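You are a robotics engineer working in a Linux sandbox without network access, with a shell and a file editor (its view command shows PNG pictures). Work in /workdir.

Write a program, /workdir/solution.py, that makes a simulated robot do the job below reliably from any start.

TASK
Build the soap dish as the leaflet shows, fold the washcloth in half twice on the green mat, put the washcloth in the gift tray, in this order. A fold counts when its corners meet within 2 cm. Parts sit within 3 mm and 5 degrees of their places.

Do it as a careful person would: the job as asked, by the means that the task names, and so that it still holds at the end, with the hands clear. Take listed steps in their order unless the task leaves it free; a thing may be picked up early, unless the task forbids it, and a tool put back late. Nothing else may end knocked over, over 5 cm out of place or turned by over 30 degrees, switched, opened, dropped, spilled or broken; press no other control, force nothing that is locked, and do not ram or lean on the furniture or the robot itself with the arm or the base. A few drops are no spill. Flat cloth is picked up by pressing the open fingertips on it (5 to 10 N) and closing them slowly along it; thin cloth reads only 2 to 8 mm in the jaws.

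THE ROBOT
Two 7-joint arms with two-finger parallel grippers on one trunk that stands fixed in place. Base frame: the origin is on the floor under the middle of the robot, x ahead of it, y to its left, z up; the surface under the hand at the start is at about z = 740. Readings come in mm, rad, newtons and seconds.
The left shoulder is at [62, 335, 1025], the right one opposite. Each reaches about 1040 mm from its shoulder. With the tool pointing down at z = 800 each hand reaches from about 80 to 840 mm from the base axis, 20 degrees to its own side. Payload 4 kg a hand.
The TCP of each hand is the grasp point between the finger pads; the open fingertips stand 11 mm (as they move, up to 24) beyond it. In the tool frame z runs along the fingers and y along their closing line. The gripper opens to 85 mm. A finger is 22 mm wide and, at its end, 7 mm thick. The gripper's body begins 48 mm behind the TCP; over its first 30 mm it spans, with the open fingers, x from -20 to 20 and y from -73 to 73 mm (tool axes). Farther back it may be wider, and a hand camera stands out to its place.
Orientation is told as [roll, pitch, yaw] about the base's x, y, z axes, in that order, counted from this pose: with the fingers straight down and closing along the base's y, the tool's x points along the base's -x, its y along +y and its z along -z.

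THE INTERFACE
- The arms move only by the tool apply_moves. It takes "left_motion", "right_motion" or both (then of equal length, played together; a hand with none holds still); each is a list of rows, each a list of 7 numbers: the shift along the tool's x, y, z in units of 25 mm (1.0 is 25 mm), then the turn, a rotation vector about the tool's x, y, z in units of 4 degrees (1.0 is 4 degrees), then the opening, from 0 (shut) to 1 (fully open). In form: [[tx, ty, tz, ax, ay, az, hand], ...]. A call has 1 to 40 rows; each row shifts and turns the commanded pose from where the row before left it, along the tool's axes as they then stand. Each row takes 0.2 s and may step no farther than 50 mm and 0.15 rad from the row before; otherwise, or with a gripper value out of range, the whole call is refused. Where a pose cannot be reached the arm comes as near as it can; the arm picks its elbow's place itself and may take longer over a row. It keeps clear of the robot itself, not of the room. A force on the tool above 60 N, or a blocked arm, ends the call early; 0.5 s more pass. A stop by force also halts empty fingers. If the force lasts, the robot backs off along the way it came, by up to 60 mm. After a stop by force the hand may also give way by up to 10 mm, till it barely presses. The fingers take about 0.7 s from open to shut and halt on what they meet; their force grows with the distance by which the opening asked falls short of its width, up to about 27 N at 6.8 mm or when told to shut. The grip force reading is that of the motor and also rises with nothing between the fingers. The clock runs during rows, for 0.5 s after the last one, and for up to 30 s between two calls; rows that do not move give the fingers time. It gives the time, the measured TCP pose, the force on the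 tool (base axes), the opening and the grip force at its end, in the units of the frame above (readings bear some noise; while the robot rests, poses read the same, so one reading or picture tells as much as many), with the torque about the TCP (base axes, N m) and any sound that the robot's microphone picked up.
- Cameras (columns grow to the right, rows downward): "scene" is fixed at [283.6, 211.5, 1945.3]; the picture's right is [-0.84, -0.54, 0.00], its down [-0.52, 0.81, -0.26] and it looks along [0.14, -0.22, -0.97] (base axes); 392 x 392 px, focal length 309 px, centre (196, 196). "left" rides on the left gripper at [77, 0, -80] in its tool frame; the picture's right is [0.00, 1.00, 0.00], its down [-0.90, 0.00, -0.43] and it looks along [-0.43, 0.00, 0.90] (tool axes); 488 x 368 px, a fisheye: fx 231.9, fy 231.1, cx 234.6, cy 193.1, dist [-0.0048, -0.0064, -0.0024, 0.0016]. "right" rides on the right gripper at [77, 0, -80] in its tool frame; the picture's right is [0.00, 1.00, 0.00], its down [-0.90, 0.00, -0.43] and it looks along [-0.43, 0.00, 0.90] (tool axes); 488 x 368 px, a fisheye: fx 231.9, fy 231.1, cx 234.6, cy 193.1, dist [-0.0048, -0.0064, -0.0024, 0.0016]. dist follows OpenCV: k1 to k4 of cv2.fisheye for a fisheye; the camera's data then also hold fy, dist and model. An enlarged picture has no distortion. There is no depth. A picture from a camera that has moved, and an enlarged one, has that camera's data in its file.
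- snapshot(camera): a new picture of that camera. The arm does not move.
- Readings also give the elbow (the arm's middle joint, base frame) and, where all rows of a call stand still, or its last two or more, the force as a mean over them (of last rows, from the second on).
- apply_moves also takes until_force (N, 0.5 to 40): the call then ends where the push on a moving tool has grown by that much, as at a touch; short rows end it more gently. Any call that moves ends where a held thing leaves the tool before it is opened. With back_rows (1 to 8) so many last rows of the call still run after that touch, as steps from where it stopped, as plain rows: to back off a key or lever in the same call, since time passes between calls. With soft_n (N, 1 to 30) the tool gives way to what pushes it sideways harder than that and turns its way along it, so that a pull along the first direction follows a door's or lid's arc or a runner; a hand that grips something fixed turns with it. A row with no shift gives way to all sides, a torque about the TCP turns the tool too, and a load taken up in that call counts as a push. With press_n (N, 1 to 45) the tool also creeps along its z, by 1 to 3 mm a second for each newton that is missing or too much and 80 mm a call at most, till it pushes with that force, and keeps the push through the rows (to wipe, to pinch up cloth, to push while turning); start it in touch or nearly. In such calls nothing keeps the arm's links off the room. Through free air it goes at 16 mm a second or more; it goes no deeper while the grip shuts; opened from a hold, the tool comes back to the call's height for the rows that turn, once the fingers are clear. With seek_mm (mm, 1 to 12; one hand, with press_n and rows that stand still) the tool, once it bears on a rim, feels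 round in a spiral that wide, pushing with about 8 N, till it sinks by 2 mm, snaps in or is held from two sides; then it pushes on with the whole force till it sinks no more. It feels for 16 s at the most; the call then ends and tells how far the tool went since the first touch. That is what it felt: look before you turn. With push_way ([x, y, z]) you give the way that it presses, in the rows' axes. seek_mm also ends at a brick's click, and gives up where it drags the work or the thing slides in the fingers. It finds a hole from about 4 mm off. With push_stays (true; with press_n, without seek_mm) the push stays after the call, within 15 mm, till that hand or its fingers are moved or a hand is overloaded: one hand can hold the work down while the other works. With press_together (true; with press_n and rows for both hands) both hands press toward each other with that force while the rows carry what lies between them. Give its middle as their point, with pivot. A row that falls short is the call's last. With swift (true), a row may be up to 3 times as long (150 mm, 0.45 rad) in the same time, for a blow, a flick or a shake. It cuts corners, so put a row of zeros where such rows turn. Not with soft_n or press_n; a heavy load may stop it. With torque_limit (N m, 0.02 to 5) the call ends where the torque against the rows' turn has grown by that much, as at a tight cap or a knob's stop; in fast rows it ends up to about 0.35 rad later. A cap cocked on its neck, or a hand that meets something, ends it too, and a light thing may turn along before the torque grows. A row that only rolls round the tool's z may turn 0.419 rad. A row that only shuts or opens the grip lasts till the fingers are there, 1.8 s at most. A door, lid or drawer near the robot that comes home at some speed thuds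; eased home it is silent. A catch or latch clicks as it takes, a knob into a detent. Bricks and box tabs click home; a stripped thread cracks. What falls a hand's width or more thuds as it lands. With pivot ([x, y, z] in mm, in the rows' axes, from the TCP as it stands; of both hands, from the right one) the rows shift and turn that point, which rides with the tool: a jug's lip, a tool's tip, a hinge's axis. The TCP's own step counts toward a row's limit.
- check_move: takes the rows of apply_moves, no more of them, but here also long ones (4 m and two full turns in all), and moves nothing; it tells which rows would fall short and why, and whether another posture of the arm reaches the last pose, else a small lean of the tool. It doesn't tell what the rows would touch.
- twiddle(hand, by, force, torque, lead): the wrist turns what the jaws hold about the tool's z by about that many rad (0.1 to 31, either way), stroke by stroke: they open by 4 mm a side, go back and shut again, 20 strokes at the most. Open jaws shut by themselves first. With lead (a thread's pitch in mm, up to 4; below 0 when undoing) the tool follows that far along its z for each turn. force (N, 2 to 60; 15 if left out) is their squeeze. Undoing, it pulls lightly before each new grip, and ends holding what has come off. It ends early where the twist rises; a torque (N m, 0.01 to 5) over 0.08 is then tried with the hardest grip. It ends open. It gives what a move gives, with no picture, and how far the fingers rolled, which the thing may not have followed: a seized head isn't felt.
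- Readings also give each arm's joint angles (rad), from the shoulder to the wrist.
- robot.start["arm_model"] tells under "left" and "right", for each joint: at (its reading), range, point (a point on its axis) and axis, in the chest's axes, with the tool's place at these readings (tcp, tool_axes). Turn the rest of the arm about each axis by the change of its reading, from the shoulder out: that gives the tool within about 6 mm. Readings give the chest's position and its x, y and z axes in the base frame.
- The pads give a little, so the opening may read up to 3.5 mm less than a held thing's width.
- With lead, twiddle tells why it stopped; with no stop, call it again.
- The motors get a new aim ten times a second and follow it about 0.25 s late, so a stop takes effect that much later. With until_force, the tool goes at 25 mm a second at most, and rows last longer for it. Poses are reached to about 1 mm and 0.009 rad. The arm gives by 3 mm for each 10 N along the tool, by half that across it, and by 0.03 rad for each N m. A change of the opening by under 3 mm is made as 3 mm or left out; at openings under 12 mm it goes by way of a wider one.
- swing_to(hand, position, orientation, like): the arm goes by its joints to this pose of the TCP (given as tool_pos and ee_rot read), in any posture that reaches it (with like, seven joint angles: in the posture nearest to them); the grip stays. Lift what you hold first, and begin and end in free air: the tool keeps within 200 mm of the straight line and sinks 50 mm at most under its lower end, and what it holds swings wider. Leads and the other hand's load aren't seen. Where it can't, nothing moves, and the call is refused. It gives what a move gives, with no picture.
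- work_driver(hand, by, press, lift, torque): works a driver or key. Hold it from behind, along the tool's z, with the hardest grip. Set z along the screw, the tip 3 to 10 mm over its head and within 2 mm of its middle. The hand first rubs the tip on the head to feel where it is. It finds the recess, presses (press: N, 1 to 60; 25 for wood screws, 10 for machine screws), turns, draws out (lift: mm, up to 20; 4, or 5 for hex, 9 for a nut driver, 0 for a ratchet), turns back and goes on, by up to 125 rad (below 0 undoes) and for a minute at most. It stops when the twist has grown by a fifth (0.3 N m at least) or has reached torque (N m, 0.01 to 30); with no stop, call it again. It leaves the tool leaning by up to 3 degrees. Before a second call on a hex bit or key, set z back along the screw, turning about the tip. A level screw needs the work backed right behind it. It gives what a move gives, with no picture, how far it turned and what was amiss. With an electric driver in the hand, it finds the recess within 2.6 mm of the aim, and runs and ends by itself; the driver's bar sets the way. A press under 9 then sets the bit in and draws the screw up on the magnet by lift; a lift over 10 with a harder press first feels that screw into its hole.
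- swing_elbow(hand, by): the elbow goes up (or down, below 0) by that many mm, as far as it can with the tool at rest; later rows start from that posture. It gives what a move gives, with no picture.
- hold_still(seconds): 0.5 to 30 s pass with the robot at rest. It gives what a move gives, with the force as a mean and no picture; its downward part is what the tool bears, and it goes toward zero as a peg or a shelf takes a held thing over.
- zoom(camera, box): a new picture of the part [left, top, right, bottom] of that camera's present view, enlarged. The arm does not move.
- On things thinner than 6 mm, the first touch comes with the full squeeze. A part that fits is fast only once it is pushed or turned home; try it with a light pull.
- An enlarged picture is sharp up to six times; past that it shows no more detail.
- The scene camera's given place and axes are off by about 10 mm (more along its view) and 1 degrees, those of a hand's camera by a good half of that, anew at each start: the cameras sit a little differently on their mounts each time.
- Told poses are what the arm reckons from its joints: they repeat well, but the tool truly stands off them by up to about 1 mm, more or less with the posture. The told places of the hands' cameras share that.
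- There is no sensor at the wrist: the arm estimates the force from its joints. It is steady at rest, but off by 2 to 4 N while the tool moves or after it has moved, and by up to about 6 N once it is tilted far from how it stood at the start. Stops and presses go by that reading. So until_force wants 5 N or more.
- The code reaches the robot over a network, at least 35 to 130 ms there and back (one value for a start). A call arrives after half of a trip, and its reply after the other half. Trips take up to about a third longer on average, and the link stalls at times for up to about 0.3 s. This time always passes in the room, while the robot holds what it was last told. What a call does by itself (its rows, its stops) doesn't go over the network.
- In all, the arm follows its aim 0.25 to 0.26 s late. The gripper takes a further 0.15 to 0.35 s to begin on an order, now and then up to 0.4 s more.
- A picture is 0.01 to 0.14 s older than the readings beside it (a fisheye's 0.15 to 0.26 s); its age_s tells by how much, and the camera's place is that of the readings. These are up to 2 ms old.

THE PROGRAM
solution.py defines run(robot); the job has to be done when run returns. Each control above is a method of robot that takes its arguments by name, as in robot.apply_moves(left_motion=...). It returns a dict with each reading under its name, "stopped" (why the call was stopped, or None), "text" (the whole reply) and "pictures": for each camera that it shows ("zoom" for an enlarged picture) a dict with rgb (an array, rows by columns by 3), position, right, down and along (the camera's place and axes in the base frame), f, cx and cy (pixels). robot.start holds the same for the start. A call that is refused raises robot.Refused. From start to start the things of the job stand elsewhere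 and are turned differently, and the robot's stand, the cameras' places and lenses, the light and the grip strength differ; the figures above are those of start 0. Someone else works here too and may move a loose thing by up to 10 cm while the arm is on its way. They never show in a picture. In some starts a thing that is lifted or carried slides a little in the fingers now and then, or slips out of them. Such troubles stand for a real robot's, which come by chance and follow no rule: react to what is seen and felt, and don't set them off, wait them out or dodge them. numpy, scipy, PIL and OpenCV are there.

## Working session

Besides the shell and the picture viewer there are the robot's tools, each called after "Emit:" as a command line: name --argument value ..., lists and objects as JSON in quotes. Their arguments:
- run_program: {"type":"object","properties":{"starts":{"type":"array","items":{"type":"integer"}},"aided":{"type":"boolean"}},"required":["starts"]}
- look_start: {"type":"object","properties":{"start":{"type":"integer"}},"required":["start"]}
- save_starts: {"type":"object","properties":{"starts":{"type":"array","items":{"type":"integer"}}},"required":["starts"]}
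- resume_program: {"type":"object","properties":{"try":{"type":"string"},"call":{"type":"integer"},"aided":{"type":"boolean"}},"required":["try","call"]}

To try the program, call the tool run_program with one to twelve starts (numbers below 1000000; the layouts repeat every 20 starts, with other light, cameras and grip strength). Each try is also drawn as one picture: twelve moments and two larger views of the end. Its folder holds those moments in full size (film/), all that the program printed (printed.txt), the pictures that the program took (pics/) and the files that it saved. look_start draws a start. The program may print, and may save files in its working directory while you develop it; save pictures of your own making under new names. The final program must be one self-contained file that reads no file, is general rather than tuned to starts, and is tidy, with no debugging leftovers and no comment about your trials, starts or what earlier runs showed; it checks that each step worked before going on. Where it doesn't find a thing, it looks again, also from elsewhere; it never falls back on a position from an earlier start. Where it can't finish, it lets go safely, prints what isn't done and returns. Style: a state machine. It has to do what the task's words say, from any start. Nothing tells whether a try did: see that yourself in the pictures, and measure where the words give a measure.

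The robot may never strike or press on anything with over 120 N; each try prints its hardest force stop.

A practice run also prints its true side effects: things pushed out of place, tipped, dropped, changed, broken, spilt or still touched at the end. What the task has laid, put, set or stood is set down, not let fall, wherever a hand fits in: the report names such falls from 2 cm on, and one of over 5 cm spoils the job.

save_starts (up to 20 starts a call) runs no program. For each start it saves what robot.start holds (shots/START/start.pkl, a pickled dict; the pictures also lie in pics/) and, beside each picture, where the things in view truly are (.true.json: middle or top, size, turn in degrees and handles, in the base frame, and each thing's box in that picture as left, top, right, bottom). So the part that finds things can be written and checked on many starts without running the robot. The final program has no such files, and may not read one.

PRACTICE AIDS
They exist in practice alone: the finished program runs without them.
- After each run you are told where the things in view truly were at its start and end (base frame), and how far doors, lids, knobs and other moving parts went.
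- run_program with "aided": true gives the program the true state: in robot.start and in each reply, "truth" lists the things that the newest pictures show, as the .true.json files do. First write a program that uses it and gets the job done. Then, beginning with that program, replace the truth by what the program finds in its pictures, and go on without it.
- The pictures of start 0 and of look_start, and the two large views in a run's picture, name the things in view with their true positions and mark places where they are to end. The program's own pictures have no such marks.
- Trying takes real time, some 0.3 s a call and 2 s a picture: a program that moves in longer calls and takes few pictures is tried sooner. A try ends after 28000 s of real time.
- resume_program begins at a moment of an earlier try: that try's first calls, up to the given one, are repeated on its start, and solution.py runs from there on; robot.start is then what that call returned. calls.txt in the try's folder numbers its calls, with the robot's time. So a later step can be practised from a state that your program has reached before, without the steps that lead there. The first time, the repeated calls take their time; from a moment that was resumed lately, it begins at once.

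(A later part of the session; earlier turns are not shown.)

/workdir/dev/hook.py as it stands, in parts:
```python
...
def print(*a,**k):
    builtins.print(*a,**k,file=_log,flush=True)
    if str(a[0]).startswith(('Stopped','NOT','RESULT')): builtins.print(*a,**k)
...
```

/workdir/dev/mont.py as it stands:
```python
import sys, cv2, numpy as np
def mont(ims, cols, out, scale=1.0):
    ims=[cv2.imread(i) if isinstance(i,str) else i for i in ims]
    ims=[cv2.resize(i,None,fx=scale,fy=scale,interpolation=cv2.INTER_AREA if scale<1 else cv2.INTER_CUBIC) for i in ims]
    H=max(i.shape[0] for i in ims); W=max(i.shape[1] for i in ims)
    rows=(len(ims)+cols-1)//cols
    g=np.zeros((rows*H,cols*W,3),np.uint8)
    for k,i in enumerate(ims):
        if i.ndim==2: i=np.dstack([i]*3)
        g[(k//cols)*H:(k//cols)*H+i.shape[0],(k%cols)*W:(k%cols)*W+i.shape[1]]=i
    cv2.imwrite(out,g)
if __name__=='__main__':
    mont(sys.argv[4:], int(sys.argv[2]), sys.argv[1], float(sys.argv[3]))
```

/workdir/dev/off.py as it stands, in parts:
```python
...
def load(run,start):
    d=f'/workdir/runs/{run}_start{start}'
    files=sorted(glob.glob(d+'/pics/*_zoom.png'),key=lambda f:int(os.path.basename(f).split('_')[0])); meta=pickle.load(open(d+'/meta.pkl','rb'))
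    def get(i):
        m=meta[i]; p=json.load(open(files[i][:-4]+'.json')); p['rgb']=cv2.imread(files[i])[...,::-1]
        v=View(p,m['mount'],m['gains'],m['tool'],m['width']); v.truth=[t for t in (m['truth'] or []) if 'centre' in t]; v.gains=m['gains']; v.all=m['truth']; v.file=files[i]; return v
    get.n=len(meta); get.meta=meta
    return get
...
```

```bash
cd /workdir; cat src/s50_outline.py src/s60_cloth.py src/s90_job.py
```

```text
# ---------------------------------------------------------------- the cloth in pictures

CLOTH_SIDE = 266.0
CLOTH_THICK = 4.5
PACE = 2.0                      # between the points of an outline

# A corner's index counts along the outline, inward is the heading of its bisector, and its grade
# tells from 0 to 1 how much it is like one of the cloth's own corners.
Corner = namedtuple('Corner', 'index point inward grade')


def cloth_patch(plan, bare):
    """The patch of cloth in a plan, or None. Glare counts as cloth only where bare says that nothing white lies."""
    pink = is_pink(plan.rgb)
    patches = plan.patches(plan.grown(plan.grown(pink | is_glaring(plan.rgb) & bare, -2), 2))[:5]
    patch = max(patches, key=lambda patch: (patch & pink).sum(), default=None)
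    if patch is None or patch.sum() * plan.grain ** 2 < 2500 or (patch & pink).sum() * plan.grain ** 2 < 500:
        return None
    return ndimage.binary_fill_holes(plan.grown(plan.grown(patch, 2), -2))


class Outline:
    """The rim of the cloth as a plan shows it, running anticlockwise."""

    def __init__(self, plan, patch):
        self.plan, self.patch = plan, patch
        self.middle, self.area = plan.xy[patch].mean(0), patch.sum() * plan.grain ** 2
        cells = max(cv2.findContours(patch.astype(np.uint8), cv2.RETR_EXTERNAL, cv2.CHAIN_APPROX_NONE)[0], key=len)
        rim = ndimage.gaussian_filter1d(plan.xy[cells[:, 0, 1], cells[:, 0, 0]], 1.5, axis=0, mode='wrap')
        rim = rim if cv2.contourArea(rim.astype(np.float32), oriented=True) > 0 else rim[::-1]
        run = np.r_[0, np.cumsum(length(np.diff(rim, axis=0)))]
        self.points = np.column_stack([np.interp(np.arange(0, run[-1], PACE), run, part) for part in rim.T])
        self.corners = self.find_corners()

    def chords(self, span):
        """From each point, the ways to the points that lie this far ahead and behind along the rim."""
        return [np.roll(self.points, side * round(span / PACE), axis=0) - self.points for side in (-1, 1)]

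    def angles(self, span):
        """The inner angle at each point, measured over this span."""
        ahead, behind = (np.arctan2(chord[:, 1], chord[:, 0]) for chord in self.chords(span))
        return (behind - ahead) % (2 * PI)

    def find_corners(self):
        wide, close = self.angles(30), self.angles(8)
        both, ahead = wide + close, self.chords(30)[0]
        tips = np.flatnonzero((both == ndimage.minimum_filter1d(both, 21, mode='wrap')) & (wide < 2.3))
        grades = np.clip((2.5 - close) / 0.6, 0, 1) * np.clip(1.4 - abs(wide - PI / 2) / 0.5, 0.2, 1)
        return [Corner(tip, self.points[tip], heading(ahead[tip]) + wide[tip] / 2, grades[tip]) for tip in tips]

    def between(self, first, second):
        """The rim from one corner on to another."""
        count = (second.index - first.index) % len(self.points)
        return np.roll(self.points, -first.index, axis=0)[:count + 1]

    def edge_grade(self, first, second):
        """How much the rim from one corner on to another is like one of the cloth's own edges."""
        rim = self.between(first, second)
        size = np.clip(1.5 - abs(len(rim) * PACE - CLOTH_SIDE) / 40, 0, 1)
        straightness = np.clip((length(rim[-1] - rim[0]) / (len(rim) * PACE) - 0.5) / 0.45, 0, 1)
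        return size * straightness * math.sqrt(first.grade * second.grade)

    def edges(self):
        """All pairs of corners with their grades as the ends of an edge."""
        return [(self.edge_grade(*pair), *pair) for pair in itertools.permutations(self.corners, 2)]

    def quad(self):
        """The corners, anticlockwise, of four straight lines fitted to the rim; and how far the rim strays from them."""
        middle, yaw, long, wide = tight_box(self.points)
        local, lines, stray = turned(self.points - middle, -yaw), [], 0.0
        sides = np.argmax(np.column_stack([local, -local]) - np.array([long, wide, long, wide]) / 2, axis=1)
        for side in range(4):
            out, along = turned(local[sides == side], -side * PI / 2).T
            if len(out) < 10:
                return None, math.inf
            slope, offset = np.polyfit(along, out, 1)
            stray = max(stray, abs(out - offset - slope * along).max())
            lines.append([*turned([1, -slope], side * PI / 2), offset])
        pairs = np.stack([lines, np.roll(lines, -1, axis=0)], 1)
        return middle + turned(np.linalg.solve(pairs[..., :2], pairs[..., 2:])[..., 0], yaw), stray

    def agrees(self, view, centre):
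        """Whether a later view shows the rim near a centre where it was."""
        near = length(self.points - centre[:2]) < 90
        inward = turned(np.subtract(*self.chords(8))[near], PI / 2)
        inward *= 11 / length(inward)[:, None]
        probes = np.stack([self.points[near] + inward, self.points[near] - inward])
        probes = np.dstack([probes, np.full(probes.shape[:2], MAT + 8)])
        shown = (view.shows(probes) & ~view.behind_fingers(probes.reshape(-1, 3)).reshape(2, -1)).all(0)
        colours = view.colours(view.project(probes))
        inside, beyond = (is_pink(colours) | is_glaring(colours))[0, shown], is_pink(colours)[1, shown]
        print('    agrees', shown.sum(), (inside & ~beyond).mean().round(2))  #DEV
        return shown.sum() > 5 and (inside & ~beyond).mean() > 0.6

# ---------------------------------------------------------------- the washcloth

# A pinch shuts from opening while it presses with force; with anchor 1 its inner finger stays put.
# Fingers that end less than least apart have missed.
Pinch = namedtuple('Pinch', 'opening force anchor least shut', defaults=[0])
CORNER_PINCH = Pinch(36, 7, 0, 2.5)
PACK_PINCH = Pinch(55, 8, 1, 12)
CORNER_INSET = np.array([19.0, 17.0])    # from the edge that is taken, and from the side
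FREE_FALL = 42.0

# A fold takes one end of the cloth and carries it the given way over to the other end. The inner finger lands
# depth from the end and the hand leans to put the outer one on the mat; it lets go short of the other end.
# Each hand's lane lies that far from the left side (below zero: from the right) and drifts to the left.
Fold = namedtuple('Fold', 'way pinch depth lean short lanes')
FOLDS = [Fold(0.0, Pinch(39, 8, 1, 2.5), 36, 0.1, 42, {'left': (17, -13), 'right': (-17, -7)}),
         Fold(-PI / 2, Pinch(52, 8, 1, 6.5), 46, 0.2, 52, {'left': (42, 0)})]


def tip_pose(tip, z, yaw, pitch=0.0, roll=0.0, width=0.0):
    """The pose that puts the fingertips at this point and height."""
    place = pose(*tip[:2], z, yaw, pitch, roll)
    place[:3] -= tip_depth(width) * tool_axes(place)[:, 2]
    return place


def reaching(hand, tip, z, yaw, lean=(0.0, 0.0)):
    """The pose with the shut fingertips at this point and height that leans one way, and on as far as reach needs."""
    options = []
    for extra in sorted(np.arange(-12, 13) * 0.05, key=abs):
        ahead, aside = turned(lean + extra * unit(bearing(hand, tip)), -yaw)
        options.append(tip_pose(tip, z, yaw, -ahead, aside))
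    return min(options, key=lambda option: shortfall(hand, option))


def opened(place, width, anchor=None):
    """The pose that keeps the fingertips at their depth when they open; and, given a way, the hind finger in its place."""
    _, closing, along = tool_axes(place).T
    shift = (tip_depth(0) - tip_depth(width)) * along
    if anchor is not None:
        shift = shift + closing * math.copysign(width / 2, closing[:2] @ unit(anchor))
    return place + pose(*shift)


def touching(hand, tip, z, yaw, width, pitch=0.0):
    """The pose with both open fingertips at this height, pitched as far as reach needs."""
    options = [tip_pose(tip, z, yaw, pitch + extra, 0, width) for extra in sorted(np.arange(-9, 10) * 0.05, key=abs)]
    return min(options, key=lambda option: shortfall(hand, raised(option, 30)))


class ClothStates:
    """The states that open, fold and pack the washcloth. Each returns the next state."""

    def plan_work(self):
        """Chooses the middle of a square of the mat that is clear of the dish and the tray."""
        taken = max(placed(shape.points, place)[:, 1].max() for shape, place in ((FRAME, self.frame), (TRAY, self.tray)))
        self.work = np.array([max(self.edge + 18, 350) + CLOTH_SIDE / 2, max(taken + CLOTH_SIDE / 2 + 45, 30)])
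        self.spot = self.work + [0, 150]
        print('    work', self.work)  #DEV
        return self.find_cloth

    def view_cloth(self, hand, spot):
        """The cloth's outline as seen from over a spot, or None; and whether that shows all of it."""
        arms, other = self.arms, HANDS[hand == 'left']
        place = within_reach(hand, lookout([max(spot[0] - 30, 350), spot[1]], 345, PI))
        arms.move({hand: [place], other: [PARKED[other]]}, width=FULL_WIDTH, rest=2)
        view = arms.look(hand, [*spot, MAT], 290)
        plan = Plan(view, spot, 300, MAT + CLOTH_THICK * 2 ** self.folds)
        patch = cloth_patch(plan, ~self.over_tray(plan.xy, 20) & (plan.xy[..., 0] > self.edge - 5))
        if patch is None:
            return None, False
        outline = Outline(plan, patch)
        hidden = view.behind_fingers(np.column_stack([outline.points, np.full(len(outline.points), MAT)]))
        return outline, plan.seen[plan.grown(patch, 3)].all() and not hidden.any()

    def see_cloth(self):
        """Gets the cloth's whole outline, looking first where it was last and then all over the mat."""
        spots = [self.spot] + [self.work + offset for offset in ([0, 250], [0, 0], [0, -300], [200, 200], [200, -200])]
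        for spot in spots:
            for _ in range(3):
                outline, whole = self.view_cloth('left' if spot[1] > -60 else 'right', spot)
                if outline is None:
                    break
                spot = outline.middle
                if whole:
                    self.cloth, self.spot = outline, spot
                    return outline
        raise Trouble('the washcloth was not found')

    def find_cloth(self):
        """Looks at the cloth and goes on with what it needs."""
        cloth = self.see_cloth()
        corners, stray = cloth.quad()
        sides = length(corners - np.roll(corners, 1, axis=0)) if corners is not None else np.zeros(4)
        print('    cloth', self.folds, cloth.middle.round(), 'area %.3f' % (cloth.area / CLOTH_SIDE ** 2), sides.round(), round(stray, 1))  #DEV
        self.report()  #DEV
        if self.folds == 0 and sides.min() > CLOTH_SIDE - 9 and stray < 9 or self.folds == 1:
            return self.fold
        if self.folds == 2:
            return self.pack
        return self.open_out

    def slide(self, turn, pivot, goal):
        """Turns the cloth about a pivot and brings that to a goal, by pressing the open fingers on its middle."""
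        arms, start = self.arms, self.cloth.middle
        end = goal + turned(start - pivot, turn)
        hand = 'left' if start[1] > -60 else 'right'
        yaw = wrist_yaw(hand, start, turn / 2) - turn / 2
        first = touching(hand, start, MAT, yaw, 68)
        arms.travel(hand, raised(first, 70), width=68, rest=1)
        arms.go(hand, first, step=5, until_force=6)
        last = touching(hand, end, MAT, yaw + turn, 68)
        arms.go(hand, raised(last, arms.place(hand)[2] - first[2]), step=15, press_n=5)
        arms.go(hand, raised(last, 90))
        self.spot = end
        return self.find_cloth

    def pinch(self, places, pinch, inward=None):
        """Pinches up the cloth with each hand at its pose. Tells whether all of them hold it."""
        arms = self.arms
        arms.move({hand: [raised(place, 110), raised(place, 55)] for hand, place in places.items()},
                  width=pinch.opening, rest=2)
        print('    hover', [arms.reading[hand + '_contact_force'] for hand in places])  #DEV
        if not all(self.cloth.agrees(arms.look(hand, raised(place, -20), 110), place) for hand, place in places.items()):
            return False
        arms.move({hand: [raised(place, 12)] for hand, place in places.items()}, step=15)
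        for hand, place in places.items():
            arms.go(hand, raised(place, -12), step=5, until_force=6)
        print('    touch', [((arms.place(hand) - places[hand])[2].round(1), arms.reading[hand + '_contact_force']) for hand in places])  #DEV
        paths = {}
        for hand in places:
            sweep = pose(*(pinch.anchor * (pinch.opening - 5) / 2 * unit(inward[hand])), 0) if pinch.anchor else 0
            shares = np.r_[np.linspace(0, 1, round(pinch.opening / 5) + 1)[1:], 1, 1]
            paths[hand] = [(arms.place(hand) + share * sweep, pinch.opening + share * (pinch.shut - pinch.opening)) for share in shares]
        arms.play(paths, press_n=pinch.force)
        print('    pinch', [((arms.place(hand) - places[hand])[2].round(1), arms.reading[hand + '_contact_force'][2], arms.width(hand)) for hand in places])  #DEV
        arms.move({hand: [raised(arms.place(hand), 25)] for hand in places}, step=8)
        print('    lifted', [arms.width(hand) for hand in places])  #DEV
        return all(arms.width(hand) > pinch.least for hand in places)

    def release(self, hands, opening, way=None):
        """Opens the fingers and draws them up and back. Given a way, they give room that way to what springs out."""
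        arms = self.arms
        shift = pose(0, 0, 0) if way is None else pose(*opening / 2 * unit(way), 0)
        shares = np.r_[np.linspace(0.2, 1, 7), 1, 1]
        arms.play({hand: [(arms.place(hand) + share * shift, share * opening) for share in shares] for hand in hands})
        back = {hand: pose(*-40 * unit(bearing(hand, arms.place(hand))), 110) for hand in hands}
        arms.move({hand: [raised(arms.place(hand), 30), arms.place(hand) + back[hand]] for hand in hands}, step=30)
        return self.find_cloth

    def lay(self, holds, goal, way, hang, height, lean=0.0, squeeze=1.0):
        """Lifts the cloth till it hangs free, and trails it along the mat till the fingertips are this high over
        the goal. holds gives each hand's place to the left of the middle and its yaw; hang is the length that hangs.
        """
        arms, ahead, across = self.arms, unit(way), unit(way + PI / 2)
        start = np.mean([arms.place(hand)[:2] for hand in holds], axis=0)
        back = goal - ahead * (hang + 80)
        route = [(start + 0.3 * (back - start), 0.45 * hang, squeeze), (start + 0.7 * (back - start), hang + 25, 1),
                 (back, hang + 25, 1), (back + ahead * 90, hang - 20, 1), (goal - ahead * 30, max(height, 35), 1), (goal, height, 1)]
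        routes = {hand: [reaching(hand, point + across * aside * share, MAT + z, yaw, -across * np.sign(aside) * lean)
                         for point, z, share in route] for hand, (aside, yaw) in holds.items()}
        arms.move({hand: poses[:3] for hand, poses in routes.items()}, step=25)
        print('    hanging', [arms.width(hand) for hand in holds])  #DEV
        arms.move({hand: poses[3:] for hand, poses in routes.items()}, step=20)
        print('    laid', [arms.width(hand) for hand in holds])  #DEV
        self.spot = goal - ahead * hang / 2

    def choose_edge(self):
        return max(self.cloth.edges(), key=lambda edge: edge[0] * (3 + abs(math.sin(heading(edge[2].point - edge[1].point)))))

    def open_out(self):
        """Takes the cloth by the corners of its near or far edge, lets it hang and lays it out."""
        grade, first, second = self.choose_edge()
        facing, middle = heading(second.point - first.point) - PI / 2, (first.point + second.point) / 2
        way = 0.0 if math.cos(facing) > -0.3 else PI
        turn = wrap(way - facing)
        depth = ((middle - self.cloth.points) @ unit(facing)).max()
        goal = self.work + unit(way) * min(depth, CLOTH_SIDE) / 2
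        places, holds = {}, {}
        for side, corner in ((-1, first), (1, second)):
            hand = 'left' if side * math.cos(way) > 0 else 'right'
            outward = corner.inward + side * 0.75 * PI
            tip = corner.point - turned(CORNER_INSET * [1, side], outward)
            yaw = wrist_yaw(hand, tip, outward + PI / 2 + wrap(way - outward) / 2) - wrap(way - outward) / 2
            places[hand] = touching(hand, tip, MAT + CLOTH_THICK, yaw, CORNER_PINCH.opening)
            holds[hand] = side * (CLOTH_SIDE / 2 - CORNER_INSET[1] - 4), yaw + wrap(way - outward)
        print('    edge %.2f' % grade, round(way), round(turn, 2), (goal - middle).round())  #DEV
        if abs(turn) > 0.8 or length(goal - middle) > 130 or any(shortfall(*item) for item in places.items()):
            return self.slide(turn, middle, goal)
        if self.pinch(places, CORNER_PINCH):
            hang = CLOTH_SIDE - CORNER_INSET[0] - CORNER_PINCH.opening / 2
            self.lay(holds, self.work + unit(way) * (hang - CLOTH_SIDE / 2 - 15), way, hang + 10, FREE_FALL, squeeze=0.9)
        return self.release(HANDS, 70, way)

    def fold(self):
        """Takes one end of the cloth, carries it over in an arc and sets it down on the other end."""
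        arms, fold, (corners, _) = self.arms, FOLDS[self.folds], self.cloth.quad()
        first = np.argmin(turned(corners, -fold.way) @ [1, 1])
        back_right, front_right, front_left, back_left = np.roll(corners, -first, axis=0)
        way = heading(front_right + front_left - back_right - back_left)
        ahead, left, thick = unit(way), unit(way + PI / 2), CLOTH_THICK * 2 ** self.folds
        places, arcs = {}, {}
        for hand, (inset, drift) in fold.lanes.items():
            start, end = (back_left, front_left) if inset > 0 else (back_right, front_right)
            start, end = start - inset * left + fold.depth * ahead, end + (drift - inset) * left - fold.short * ahead
            yaw = wrist_yaw(hand, start, way + PI / 2)
            places[hand] = opened(reaching(hand, start - ahead * fold.pinch.opening / 2, MAT + thick / 2, yaw, ahead * fold.lean),
                                  fold.pinch.opening)
            arcs[hand] = [reaching(hand, start + (end - start) * (1 - math.cos(angle)) / 2,
                                   MAT + 2 * thick + 16 * (1 - angle / PI) + 0.36 * length(end - start) * math.sin(angle),
                                   yaw, ahead * fold.lean) for angle in np.linspace(0, PI, 11)[1:]]
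        if not self.pinch(places, fold.pinch, dict.fromkeys(places, way)):
            return self.release(places, fold.pinch.opening)
        self.film('pinched', places)  #DEV
        arms.move(arcs, step=20, rest=1)
        self.film('down', places)  #DEV
        widths = np.r_[np.linspace(12, 72, 11), 72, 72]
        arms.play({hand: [(opened(arc[-1], width, way), width) for width in widths] for hand, arc in arcs.items()})
        self.film('open', places)  #DEV
        arms.move({hand: [raised(arms.place(hand), 100)] for hand in arcs}, step=25)
        self.folds += 1
        self.spot = (corners.mean(0) + (front_left + front_right) / 2) / 2
        return self.find_cloth

    def pack(self):
        return None

# ---------------------------------------------------------------- the job

STEPS = {'dish': 'build the soap dish', 'folds': 'fold the washcloth twice', 'tray': 'put the washcloth in the tray'}


class Job(DishStates, ClothStates):
    """The state machine: what is known so far, and the states that begin the job."""

    def __init__(self, robot):
        self.arms = Arms(robot)
        self.done = set()
        self.visits = {}
        self.frame = self.tray = self.edge = self.holding = self.held = self.held_by = self.lump = None
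        self.empty, self.just_set, self.misses = list(POCKETS), False, 0
        self.parts, self.stock, self.ghosts, self.failed_grips = [], [], [], []
        self.work = self.spot = self.cloth = None
        self.folds = 0

    def get_ready(self):
        for hand in HANDS:
            self.arms.swing(hand, READY[hand])
        return self.calibrate

    def calibrate(self):
        """Learns each hand camera's mount and colour cast from three views of the mat."""
        arms, views = self.arms, {hand: [] for hand in HANDS}
        ahead = 500 + 60 * self.visits['calibrate'] - 40
        spots = {'left': (ahead, 190), 'right': (ahead, -240)}
        for twist, height in ((-1.4, 240), (0, 330), (1.4, 240)):
            arms.move({hand: [lookout(spots[hand], height, PI + twist * SIDE[hand])] for hand in HANDS},
                      width=FULL_WIDTH, rest=2)
            for hand in HANDS:
                views[hand].append(arms.look(hand, [*spots[hand], MAT], 0.9 * height))
        mounts = {hand: fit_mount(views[hand]) for hand in HANDS}
        if any(mount is None for mount in mounts.values()):
            return self.calibrate
        arms.mount, arms.gains = mounts, {hand: fit_gains(views[hand]) for hand in HANDS}
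        arms.move({'left': [PARKED['left']], 'right': [READY['right']]})
        return self.survey

    def survey(self):
        self.tray = self.locate(TRAY, None)
        self.frame = self.locate(FRAME, self.tray - pose(150, 0, 0))
        self.edge = near_edge(self.arms.look('right', self.frame, 250))
        print('    edge', self.edge)  #DEV
        return self.inspect_dish

    def run(self):
        state = self.get_ready
        try:
            while state:
                name = state.__name__
                print(name, self.arms.reading['t'])  #DEV
                self.visits[name] = self.visits.get(name, 0) + 1
                if self.visits[name] > 40:
                    raise Trouble('too many tries at ' + name.replace('_', ' '))
                state = state()
        except Trouble as trouble:
            print('Stopped:', trouble)
        for step, words in STEPS.items():
            print('Done:' if step in self.done else 'NOT done:', words)


def run(robot):
    Job(robot).run()
```

```bash
cd /workdir; cat dev/hook.py dev/c8.py dev/r.py dev/e4.py dev/c1.py dev/build.sh; cat dev/fl.sh dev/cl.sh dev/cm.sh dev/sn.sh dev/lg.sh
```

```text
import builtins
_log=open('log.txt','w')
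def print(*a,**k):
    builtins.print(*a,**k,file=_log,flush=True)
    if str(a[0]).startswith(('Stopped','NOT','RESULT')): builtins.print(*a,**k)
np.set_printoptions(precision=2,suppress=True,linewidth=200)
import pickle
_meta=[]
_look=Arms.look
def _wrapped(self,hand,*a,**k):
    v=_look(self,hand,*a,**k)
    _meta.append(dict(hand=hand,mount=self.mount[hand].copy(),gains=self.gains[hand].copy(),tool=v.tool,width=v.width,truth=self.truth,t=self.reading['t']))
    pickle.dump(_meta,open('meta.pkl','wb')); print('      [view %d]'%(len(_meta)-1))
    return v
Arms.look=_wrapped

def _dish_result(job):
    T=[]
    for h,c in (('right',job.frame),):
        job.arms.travel('right',lookout(c,250,PI),rest=1); job.arms.look('right',c,200); T=job.arms.truth or []
    fr=[t for t in T if 'frame' in t['name']]
    if not fr: return
    f=pose(*fr[0]['centre'][:2],MAT,math.radians(fr[0]['yaw'])); o=[]
    for t in T:
        if t['name']=='wooden slat' or 'soap bar' in t['name']:
            l=(np.array(t['centre'])-f[:3])@axes_of(f); o.append((round(l[0]),round(l[1]),round(l[2]),t['tilt'],round(wrap(t['yaw']-fr[0]['yaw'],90))))
    print('RESULT',[x for x in sorted(o) if not (abs(x[1])<=1 and x[2]==19 and x[3]==0)],len(o),{k[:9]:v for k,v in job.visits.items() if v>1})

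def _truth(job):
    for t in job.arms.truth or []:
        if t['name']=='washcloth': return t
def _spread(C): return length(C[:,None]-C[None]).max()
def _report(self):
    t=_truth(self); o=self.cloth; n=self.nrep=getattr(self,'nrep',-1)+1
    im=np.ascontiguousarray(o.plan.rgb[::-1,::-1,::-1].clip(0,255).astype(np.uint8)); N=len(im)-1
    px=lambda p: tuple(N-int(v) for v in ((p[:2]-o.plan.origin)/o.plan.grain)[::-1])
    s=''
    if t:
        C=np.array(t['own_corners'])
        for k in C: cv2.circle(im,px(k),2,(0,255,255),-1)
        D=length(C[:,None]-C[None]); pairs=min(((0,1,2,3),(0,3,1,2)),key=lambda p:D[p[0],p[1]]+D[p[2],p[3]])
        if self.folds==1: s=' '.join(str((C[a]-C[b]).round().astype(int)) for a,b in (pairs[:2],pairs[2:]))
        if self.folds>=2: s='spread %.0f/%.0f '%(_spread(C),_spread(C[:,:2]))+str((C-[*C[:,:2].mean(0),MAT]).round().astype(int).tolist())
        if self.folds==0: s='sides '+str([round(D[i,(i+1)%4]) for i in range(4)])
        print('    TRUE open',t['lies_open'],s)
    x,y=px(o.middle); x=min(max(x,180),N-180); y=min(max(y,180),N-180)
    im=im[y-180:y+180,x-180:x+180].copy(); cv2.putText(im,s[:44].replace(' ',',').replace(',,',','),(2,14),0,0.5,(0,255,255))
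    cv2.imwrite('c%d.png'%n,im)
def _film(self,tag='',hands=HANDS): _tc(self,tag); _snap(self.arms,hands)
Job.report=_report; Job.film=_film

_frames=[]
def _snap(arms,hands=HANDS):
    for h in hands:
        p=arms.place(h); tip=p[:3]+tool_axes(p)[:,2]*28
        v=_look(arms,h,tip,55); _frames.append((h,cv2.resize(v.rgb[...,::-1].clip(0,255).astype(np.uint8),(200,200),interpolation=cv2.INTER_AREA)))
    rows=[[f for k,f in _frames if k==h] for h in HANDS]; n=max(map(len,rows))
    cv2.imwrite('snap.png',np.vstack([np.hstack(r+[np.zeros((200,200,3),np.uint8)]*(n-len(r))) for r in rows]))
def _resume(robot,src,cls=None):
    j=(cls or Job)(robot); meta=pickle.load(open('/workdir/runs/'+src+'/meta.pkl','rb'))
    for m in meta: j.arms.mount[m['hand']]=m['mount']; j.arms.gains[m['hand']]=m['gains']
    T={t['name']:t for m in meta[::-1] for t in m['truth'] or [] if 'centre' in t}
    for k,n in (('frame','soap dish frame'),('tray','gift tray')): setattr(j,k,pose(*T[n]['centre'][:2],MAT,math.radians(T[n]['yaw'])))
    j.edge=[t for m in meta for t in m['truth'] or [] if t['name']=='green mat'][0]['top'][0]-363
    for h in HANDS:
        if j.arms.width(h)<30: j.arms.asked[h]=0
    j.plan_work(); j.spot=j.work; print('plan_work'); return j
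def _tc(job,tag):
    r=job.arms.robot.snapshot(camera='scene'); t=[t for t in r.get('truth') or [] if t['name']=='washcloth']
    if not t:
        r=job.arms.robot.snapshot(camera='left'); t=[t for t in r.get('truth') or [] if t['name']=='washcloth']
    C=np.array(t[0]['own_corners']) if t else np.zeros((4,3))
    print('   ',tag,(C-[0,0,MAT]).round().astype(int).tolist(),[job.arms.width(h) for h in HANDS],'spread %.0f'%_spread(C[:,:2]))
def _side(job,hand,az,dist=150,h=60):
    """side picture from azimuth az"""
    a=job.arms; c=job.cloth.middle; yaw=wrist_yaw(hand,c,az+PI,2*PI)
    p=pose(*(c+dist*unit(az)),MAT+h+60,yaw,-0.3); p[:3]-=tool_axes(p)@CAMERA
    a.travel(hand,p,width=85,rest=1); v=_look(a,hand,[*c,MAT+10],95); _frames.append((hand,cv2.resize(v.rgb[...,::-1].clip(0,255).astype(np.uint8),(200,200),interpolation=cv2.INTER_AREA)))
    job.nside=getattr(job,'nside',-1)+1; cv2.imwrite('side%d.png'%job.nside,v.rgb[...,::-1].clip(0,255).astype(np.uint8))
P=dict(dir=0,depth=44,opening=60,force=7,drop=22,lean=0.3,shut=0,inset=0)
class Test(Job):
    def pack(self):
        arms=self.arms; h='right'; H=[h]; corners,_=self.cloth.quad(); mid=corners.mean(0)
        tipc=corners[np.argmax(corners@[1,-1])]; diag=heading(tipc-mid); size=length(tipc-mid)
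        pinch=Pinch(P['opening'],P['force'],1,6,P['shut'])
        way=diag+P['dir']; out=unit(way); inner=tipc-out*P['depth']+unit(way+PI/2)*P['inset']
        hang=length(2*mid-tipc-inner)
        yaw=wrist_yaw(h,inner,way+PI/2)
        place=opened(reaching(h,inner+out*pinch.opening/2,MAT+9,yaw,-out*P['lean']),pinch.opening)
        self.film('before',H); self.pinch({h:place},pinch,{h:way+PI}); self.film('pinched',H)
        turn=wrap(self.tray[5]-(diag-PI/4),PI/2); way2=way+turn; yaw+=turn; ahead=unit(way2)
        goal=self.tray[:2]+turned(inner-mid,turn)
        R=lambda p,z: reaching(h,p,z,yaw,-ahead*P['lean'])
        p=arms.place(h); back=goal-ahead*(hang-5)
        arms.go(h,p+pose(*-out*0.3*hang,0.55*hang),p+pose(*-out*0.6*hang,hang+20),R(back,MAT+hang+60),step=20); self.film('hang',H)
        arms.go(h,R(back,MAT+hang+5),R(back+ahead*50,MAT+hang-30),R(goal-ahead*12,MAT+45),R(goal,MAT+P['drop']),step=15); self.film('down',H)
        p=R(goal,MAT+P['drop']); arms.play({h:[(opened(p,w,way2),w) for w in np.r_[np.linspace(20,80,9),80,80]]}); self.film('open',H)
        arms.go(h,raised(arms.place(h),120),step=20); self.spot=self.tray[:2]
P.update(dir=-PI/4,inset=-38,depth=42,opening=56)
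def run(robot):
    j=_resume(robot,'030_start2',Test); j.folds=2; j.spot=j.work+[60,-60]
    j.find_cloth(); j.arms.move({'left':[PARKED['left']],'right':[READY['right']]})
    j.tray=pose(560,-60,MAT,math.radians(178)); j.pack(); j.tray=pose(632,-412,MAT,math.radians(178)); j.find_cloth(); _tc(j,'end'); _side(j,'right',-PI/2,130)
    builtins.print(''.join(l for l in open('log.txt') if 'spread' in l and 'TRUE' not in l))
def run(robot):
    j=Job(robot); j.run()
    if not j.holding: _dish_result(j)
class Test(Job):
    def inspect_dish(self): return self.plan_work
    def find_cloth(self):
        if self.visits['find_cloth']>8: return None
        return Job.find_cloth(self)
def run(robot):
    j=Test(robot); j.run()
#!/bin/bash
# build.sh [extra files...] : dev build; build.sh final : stripped
cd /workdir
if [ "$1" == final ]; then cat src/s*.py | grep -v '#DEV' | cat -s > /tmp/f.py; python3 dev/tidy.py /tmp/f.py > solution.py; else cat src/s*.py "$@" > solution.py; fi
python3 -m py_compile solution.py
#!/bin/bash
# fl.sh RUN regex : chosen lines of all starts
for d in $(ls -d runs/$1_start* | sort -V); do echo -n "${d#*_start}: "; sed -n '/^plan_work/,$p' $d/log.txt | grep -E "$2" | grep -v '^NOT\|^Done' | sed 's/np.float64(\([-0-9.]*\))/\1/g; s/hand out of reach, approached as far as the arm can//; s/TRUE open/T/' | tr -s ' ' | tr -d ',' | cut -c1-120 | tr '\n' '|'; echo; done
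#!/bin/bash
# cl.sh RUN START [range]: compact cloth log
sed -n '/^plan_work/,$p' runs/$1_start$2/log.txt | grep -vE "${EX:-zzzz}" | grep -v '\[view\|^NOT\|^Done' | sed 's/np.float64(\([-0-9.]*\))/\1/g; s/hand out of reach, approached as far as the arm can//' | tr -s ' ' | tr -d ',' | cut -c1-130| tr '\n' '|' | sed 's/|\(find_cloth\)/\n\1/g; s/find_cloth/F/g' | sed -n "${3:-1,\$}p"; echo
#!/bin/bash
# cm.sh RUN scale N [first] : rows = starts, columns = c<first>.. 
R=$1; S=$2; N=$3; F=""
for d in $(ls -d runs/${R}_start* | sort -V); do for i in $(seq ${4:-0} $((${4:-0}+N-1))); do [ -f $d/c$i.png ] && F="$F $d/c$i.png" || F="$F dev/blank.png"; done; done
python3 dev/mont.py v/a.png ${COLS:-$N} $S $F
#!/bin/bash
# sn.sh : last run's snap + last c + side
cd /workdir; d=$(ls -d runs/*/ | sort | tail -1)
python3 - $d <<'P'
import sys,cv2,glob,numpy as np
d=sys.argv[1]; ims=[cv2.imread(d+'snap.png')]+[cv2.imread(f) for f in sorted(glob.glob(d+'c[0-9]*.png'))[-2:]+sorted(glob.glob(d+'side*.png'))]
ims=[i for i in ims if i is not None]
cv2.imwrite('v/a.png',np.hstack([cv2.resize(i,(round(i.shape[1]*330/i.shape[0]),330),interpolation=cv2.INTER_AREA) for i in ims]))
P
grep -E 'touch|pinch|!!' $d/log.txt | sed 's/np.float64(\([-0-9.]*\))/\1/g' | cut -c1-150
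#!/bin/bash
# lg.sh RUN START [sed range] [width] [split state]
cat runs/$1_start$2/log.txt | tr -s ' ' | sed 's/^ \[view \([0-9]*\)\]/v\1/; s/Grip(turn=\([0-9.]\{1,3\}\)[0-9]*, size=[0-9]*, opening=\([0-9]*\), bite=[0-9]*, shift=\([-0-9.]*\), lean=\([-0-9.]*\))/G(\1,\2,\3,\4)/' | tr '\n' '|' | sed "s/|\(${5:-inspect_dish}\)/\n\1/g" | cut -c1-${4:-600} | sed -n "${3:-1,\$}p"; echo
```

```bash
cd /workdir; cp -r src src_bak_0910; bash dev/fl.sh 030 'lifted|TRUE.*\[' | cut -c1-420; python3 - <<'E'
import json,glob
f=sorted(glob.glob('shots/0/*.true.json')+glob.glob('shots/0/pics/*.true.json'))
print(f)
for t in (lambda d: d if isinstance(d,list) else d.get('things',d))(json.load(open(f[-1]))):
    print(str(t)[:330])
E
```

```text
0:  T 0.44 sides [108 113 243 111]| T 0.56 sides [127 139 262 120]| lifted [4.3 4.3]| T 1.0 sides [264 267 266 261]| lifted [4.3 3.3]| T 0.53 [-11 -6 5] [ -3 -15 18]| lifted [7.3]| T 0.28 spread 24/12 [[-4 -5 8] [0 -2 14] [-2 5 26] [6 1 3]]|
1:  T 0.44 sides [107 113 240 114]| T 0.57 sides [139 143 262 93]| lifted [4.4 4.4]| T 1.0 sides [265 261 259 266]| lifted [4.4 4.4]| T 0.51 [ -7 -13 0] [ -7 -17 20]| lifted [7.5]| T 0.27 spread 32/18 [[-2 -8 8] [-1 -6 15] [-1 10 35] [5 4 6]]|
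2:  T 0.41 sides [106 114 217 109]| T 0.56 sides [109 154 260 118]| lifted [4.0 4.0]| T 1.0 sides [265 265 263 264]| lifted [4.4 2.8]| T 0.52 [-13 -7 4] [ -3 -14 18]| lifted [6.8]| T 0.27 spread 24/15 [[-7 -5 8] [-1 -4 14] [1 5 27] [6 3 4]]|
4:  T 0.37 sides [125 100 225 92]| T 0.44 sides [142 131 241 85]| lifted [4.0 4.4]| T 1.0 sides [267 266 259 266]| lifted [4.4 4.8]| T 0.52 [-13 -11 2] [ -2 -18 19]| lifted [7.2]| T 0.27 spread 26/17 [[-4 -8 7] [0 -4 13] [-3 8 27] [7 5 4]]|
5:  T 0.43 sides [108 110 218 115]| T 0.58 sides [123 151 261 122]| lifted [6.1 6.5]| T 0.99 sides [265 262 262 266]| lifted [6.1 3.0]| T 0.52 [-10 -9 5] [ -6 -14 17]| lifted [6.8]| T 0.26 spread 25/13 [[-4 -4 8] [-2 -6 14] [0 6 27] [6 4 3]]|
10:  T 0.4 sides [122 103 233 87]| T 0.44 sides [145 112 238 81]| lifted [4.5 4.5]| T 1.0 sides [267 267 264 263]| lifted [4.5 3.5]| T 0.53 [-15 -8 4] [ 0 -16 17]| lifted [7.3]| T 0.28 spread 26/17 [[-7 -5 9] [1 -6 12] [-2 9 27] [8 3 4]]|
['shots/0/pics/000_left.true.json', 'shots/0/pics/000_right.true.json', 'shots/0/pics/000_scene.true.json']
{'name': 'soap dish frame', 'centre': [432.0, -258.0, 748.0], 'size': [162.0, 78.0, 17.0], 'yaw': -102.0, 'tilt': 0, 'foot_top_z': [740.0, 757.0], 'box': [214, 143, 250, 173]}
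{'name': 'wooden slat', 'centre': [583.0, -214.0, 754.0], 'size': [67.0, 12.0, 18.0], 'yaw': -177.0, 'tilt': 0, 'foot_top_z': [745.0, 763.0], 'box': [186, 146, 201, 157]}
{'name': 'wooden slat', 'centre': [585.0, -252.0, 754.0], 'size': [67.0, 12.0, 18.0], 'yaw': -177.0, 'tilt': 0, 'foot_top_z': [745.0, 763.0], 'box': [190, 139, 206, 150]}
{'name': 'wooden slat', 'centre': [587.0, -290.0, 754.0], 'size': [67.0, 12.0, 18.0], 'yaw': -177.0, 'tilt': 0, 'foot_top_z': [745.0, 763.0], 'box': [195, 132, 210, 143]}
{'name': 'wooden slat', 'centre': [589.0, -328.0, 754.0], 'size': [67.0, 12.0, 18.0], 'yaw': -177.0, 'tilt': 0, 'foot_top_z': [745.0, 763.0], 'box': [199, 125, 214, 136]}
{'name': 'wooden slat', 'centre': [591.0, -366.0, 754.0], 'size': [67.0, 12.0, 18.0], 'yaw': -177.0, 'tilt': 0, 'foot_top_z': [745.0, 763.0], 'box': [204, 118, 219, 128]}
{'name': 'wooden slat', 'centre': [592.0, -404.0, 754.0], 'size': [67.0, 12.0, 18.0], 'yaw': -177.0, 'tilt': 0, 'foot_top_z': [745.0, 763.0], 'box': [208, 111, 223, 122]}
{'name': 'violet soap bar', 'centre': [681.0, -305.0, 757.0], 'size': [78.0, 52.0, 25.0], 'yaw': -87.0, 'tilt': 0, 'foot_top_z': [745.0, 770.0], 'box': [176, 113, 195, 134]}
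{'name': 'washcloth', 'centre': [547.0, 248.0, 758.0], 'corners': [[446.0, 218.0, 762.0], [621.0, 180.0, 749.0], [683.0, 275.0, 745.0], [451.0, 346.0, 752.0]], 'top_z': 797.0, 'own_corners': [[599.0, 202.0, 743.0], [500.0, 245.0, 743.0], [451.0, 346.0, 752.0], [683.0, 275.0, 745.0]], 'lies_open': 0.44, 'box': [104, 226, 162, 288
{'name': 'green mat', 'top': [734.0, -80.0, 740.0], 'size': [960.0, 730.0], 'yaw': 90.0}
{'name': 'gift tray', 'top': [634.0, -307.0, 745.0], 'size': [260.0, 210.0], 'yaw': -87.0}
{'name': 'gift tray', 'centre': [634.0, -307.0, 752.0], 'size': [270.0, 220.0, 24.0], 'yaw': -87.0, 'tilt': 0, 'foot_top_z': [740.0, 764.0], 'box': [157, 93, 233, 167]}
{'name': 'wing nut', 'centre': [661.0, -650.0, 758.0], 'size': [35.0, 17.0, 21.0], 'yaw': -180.0, 'tilt': 0, 'foot_top_z': [748.0, 769.0]}
```

```bash
cd /workdir; bash dev/cm.sh 030 0.6 3 1
```

```text
(no output)
```

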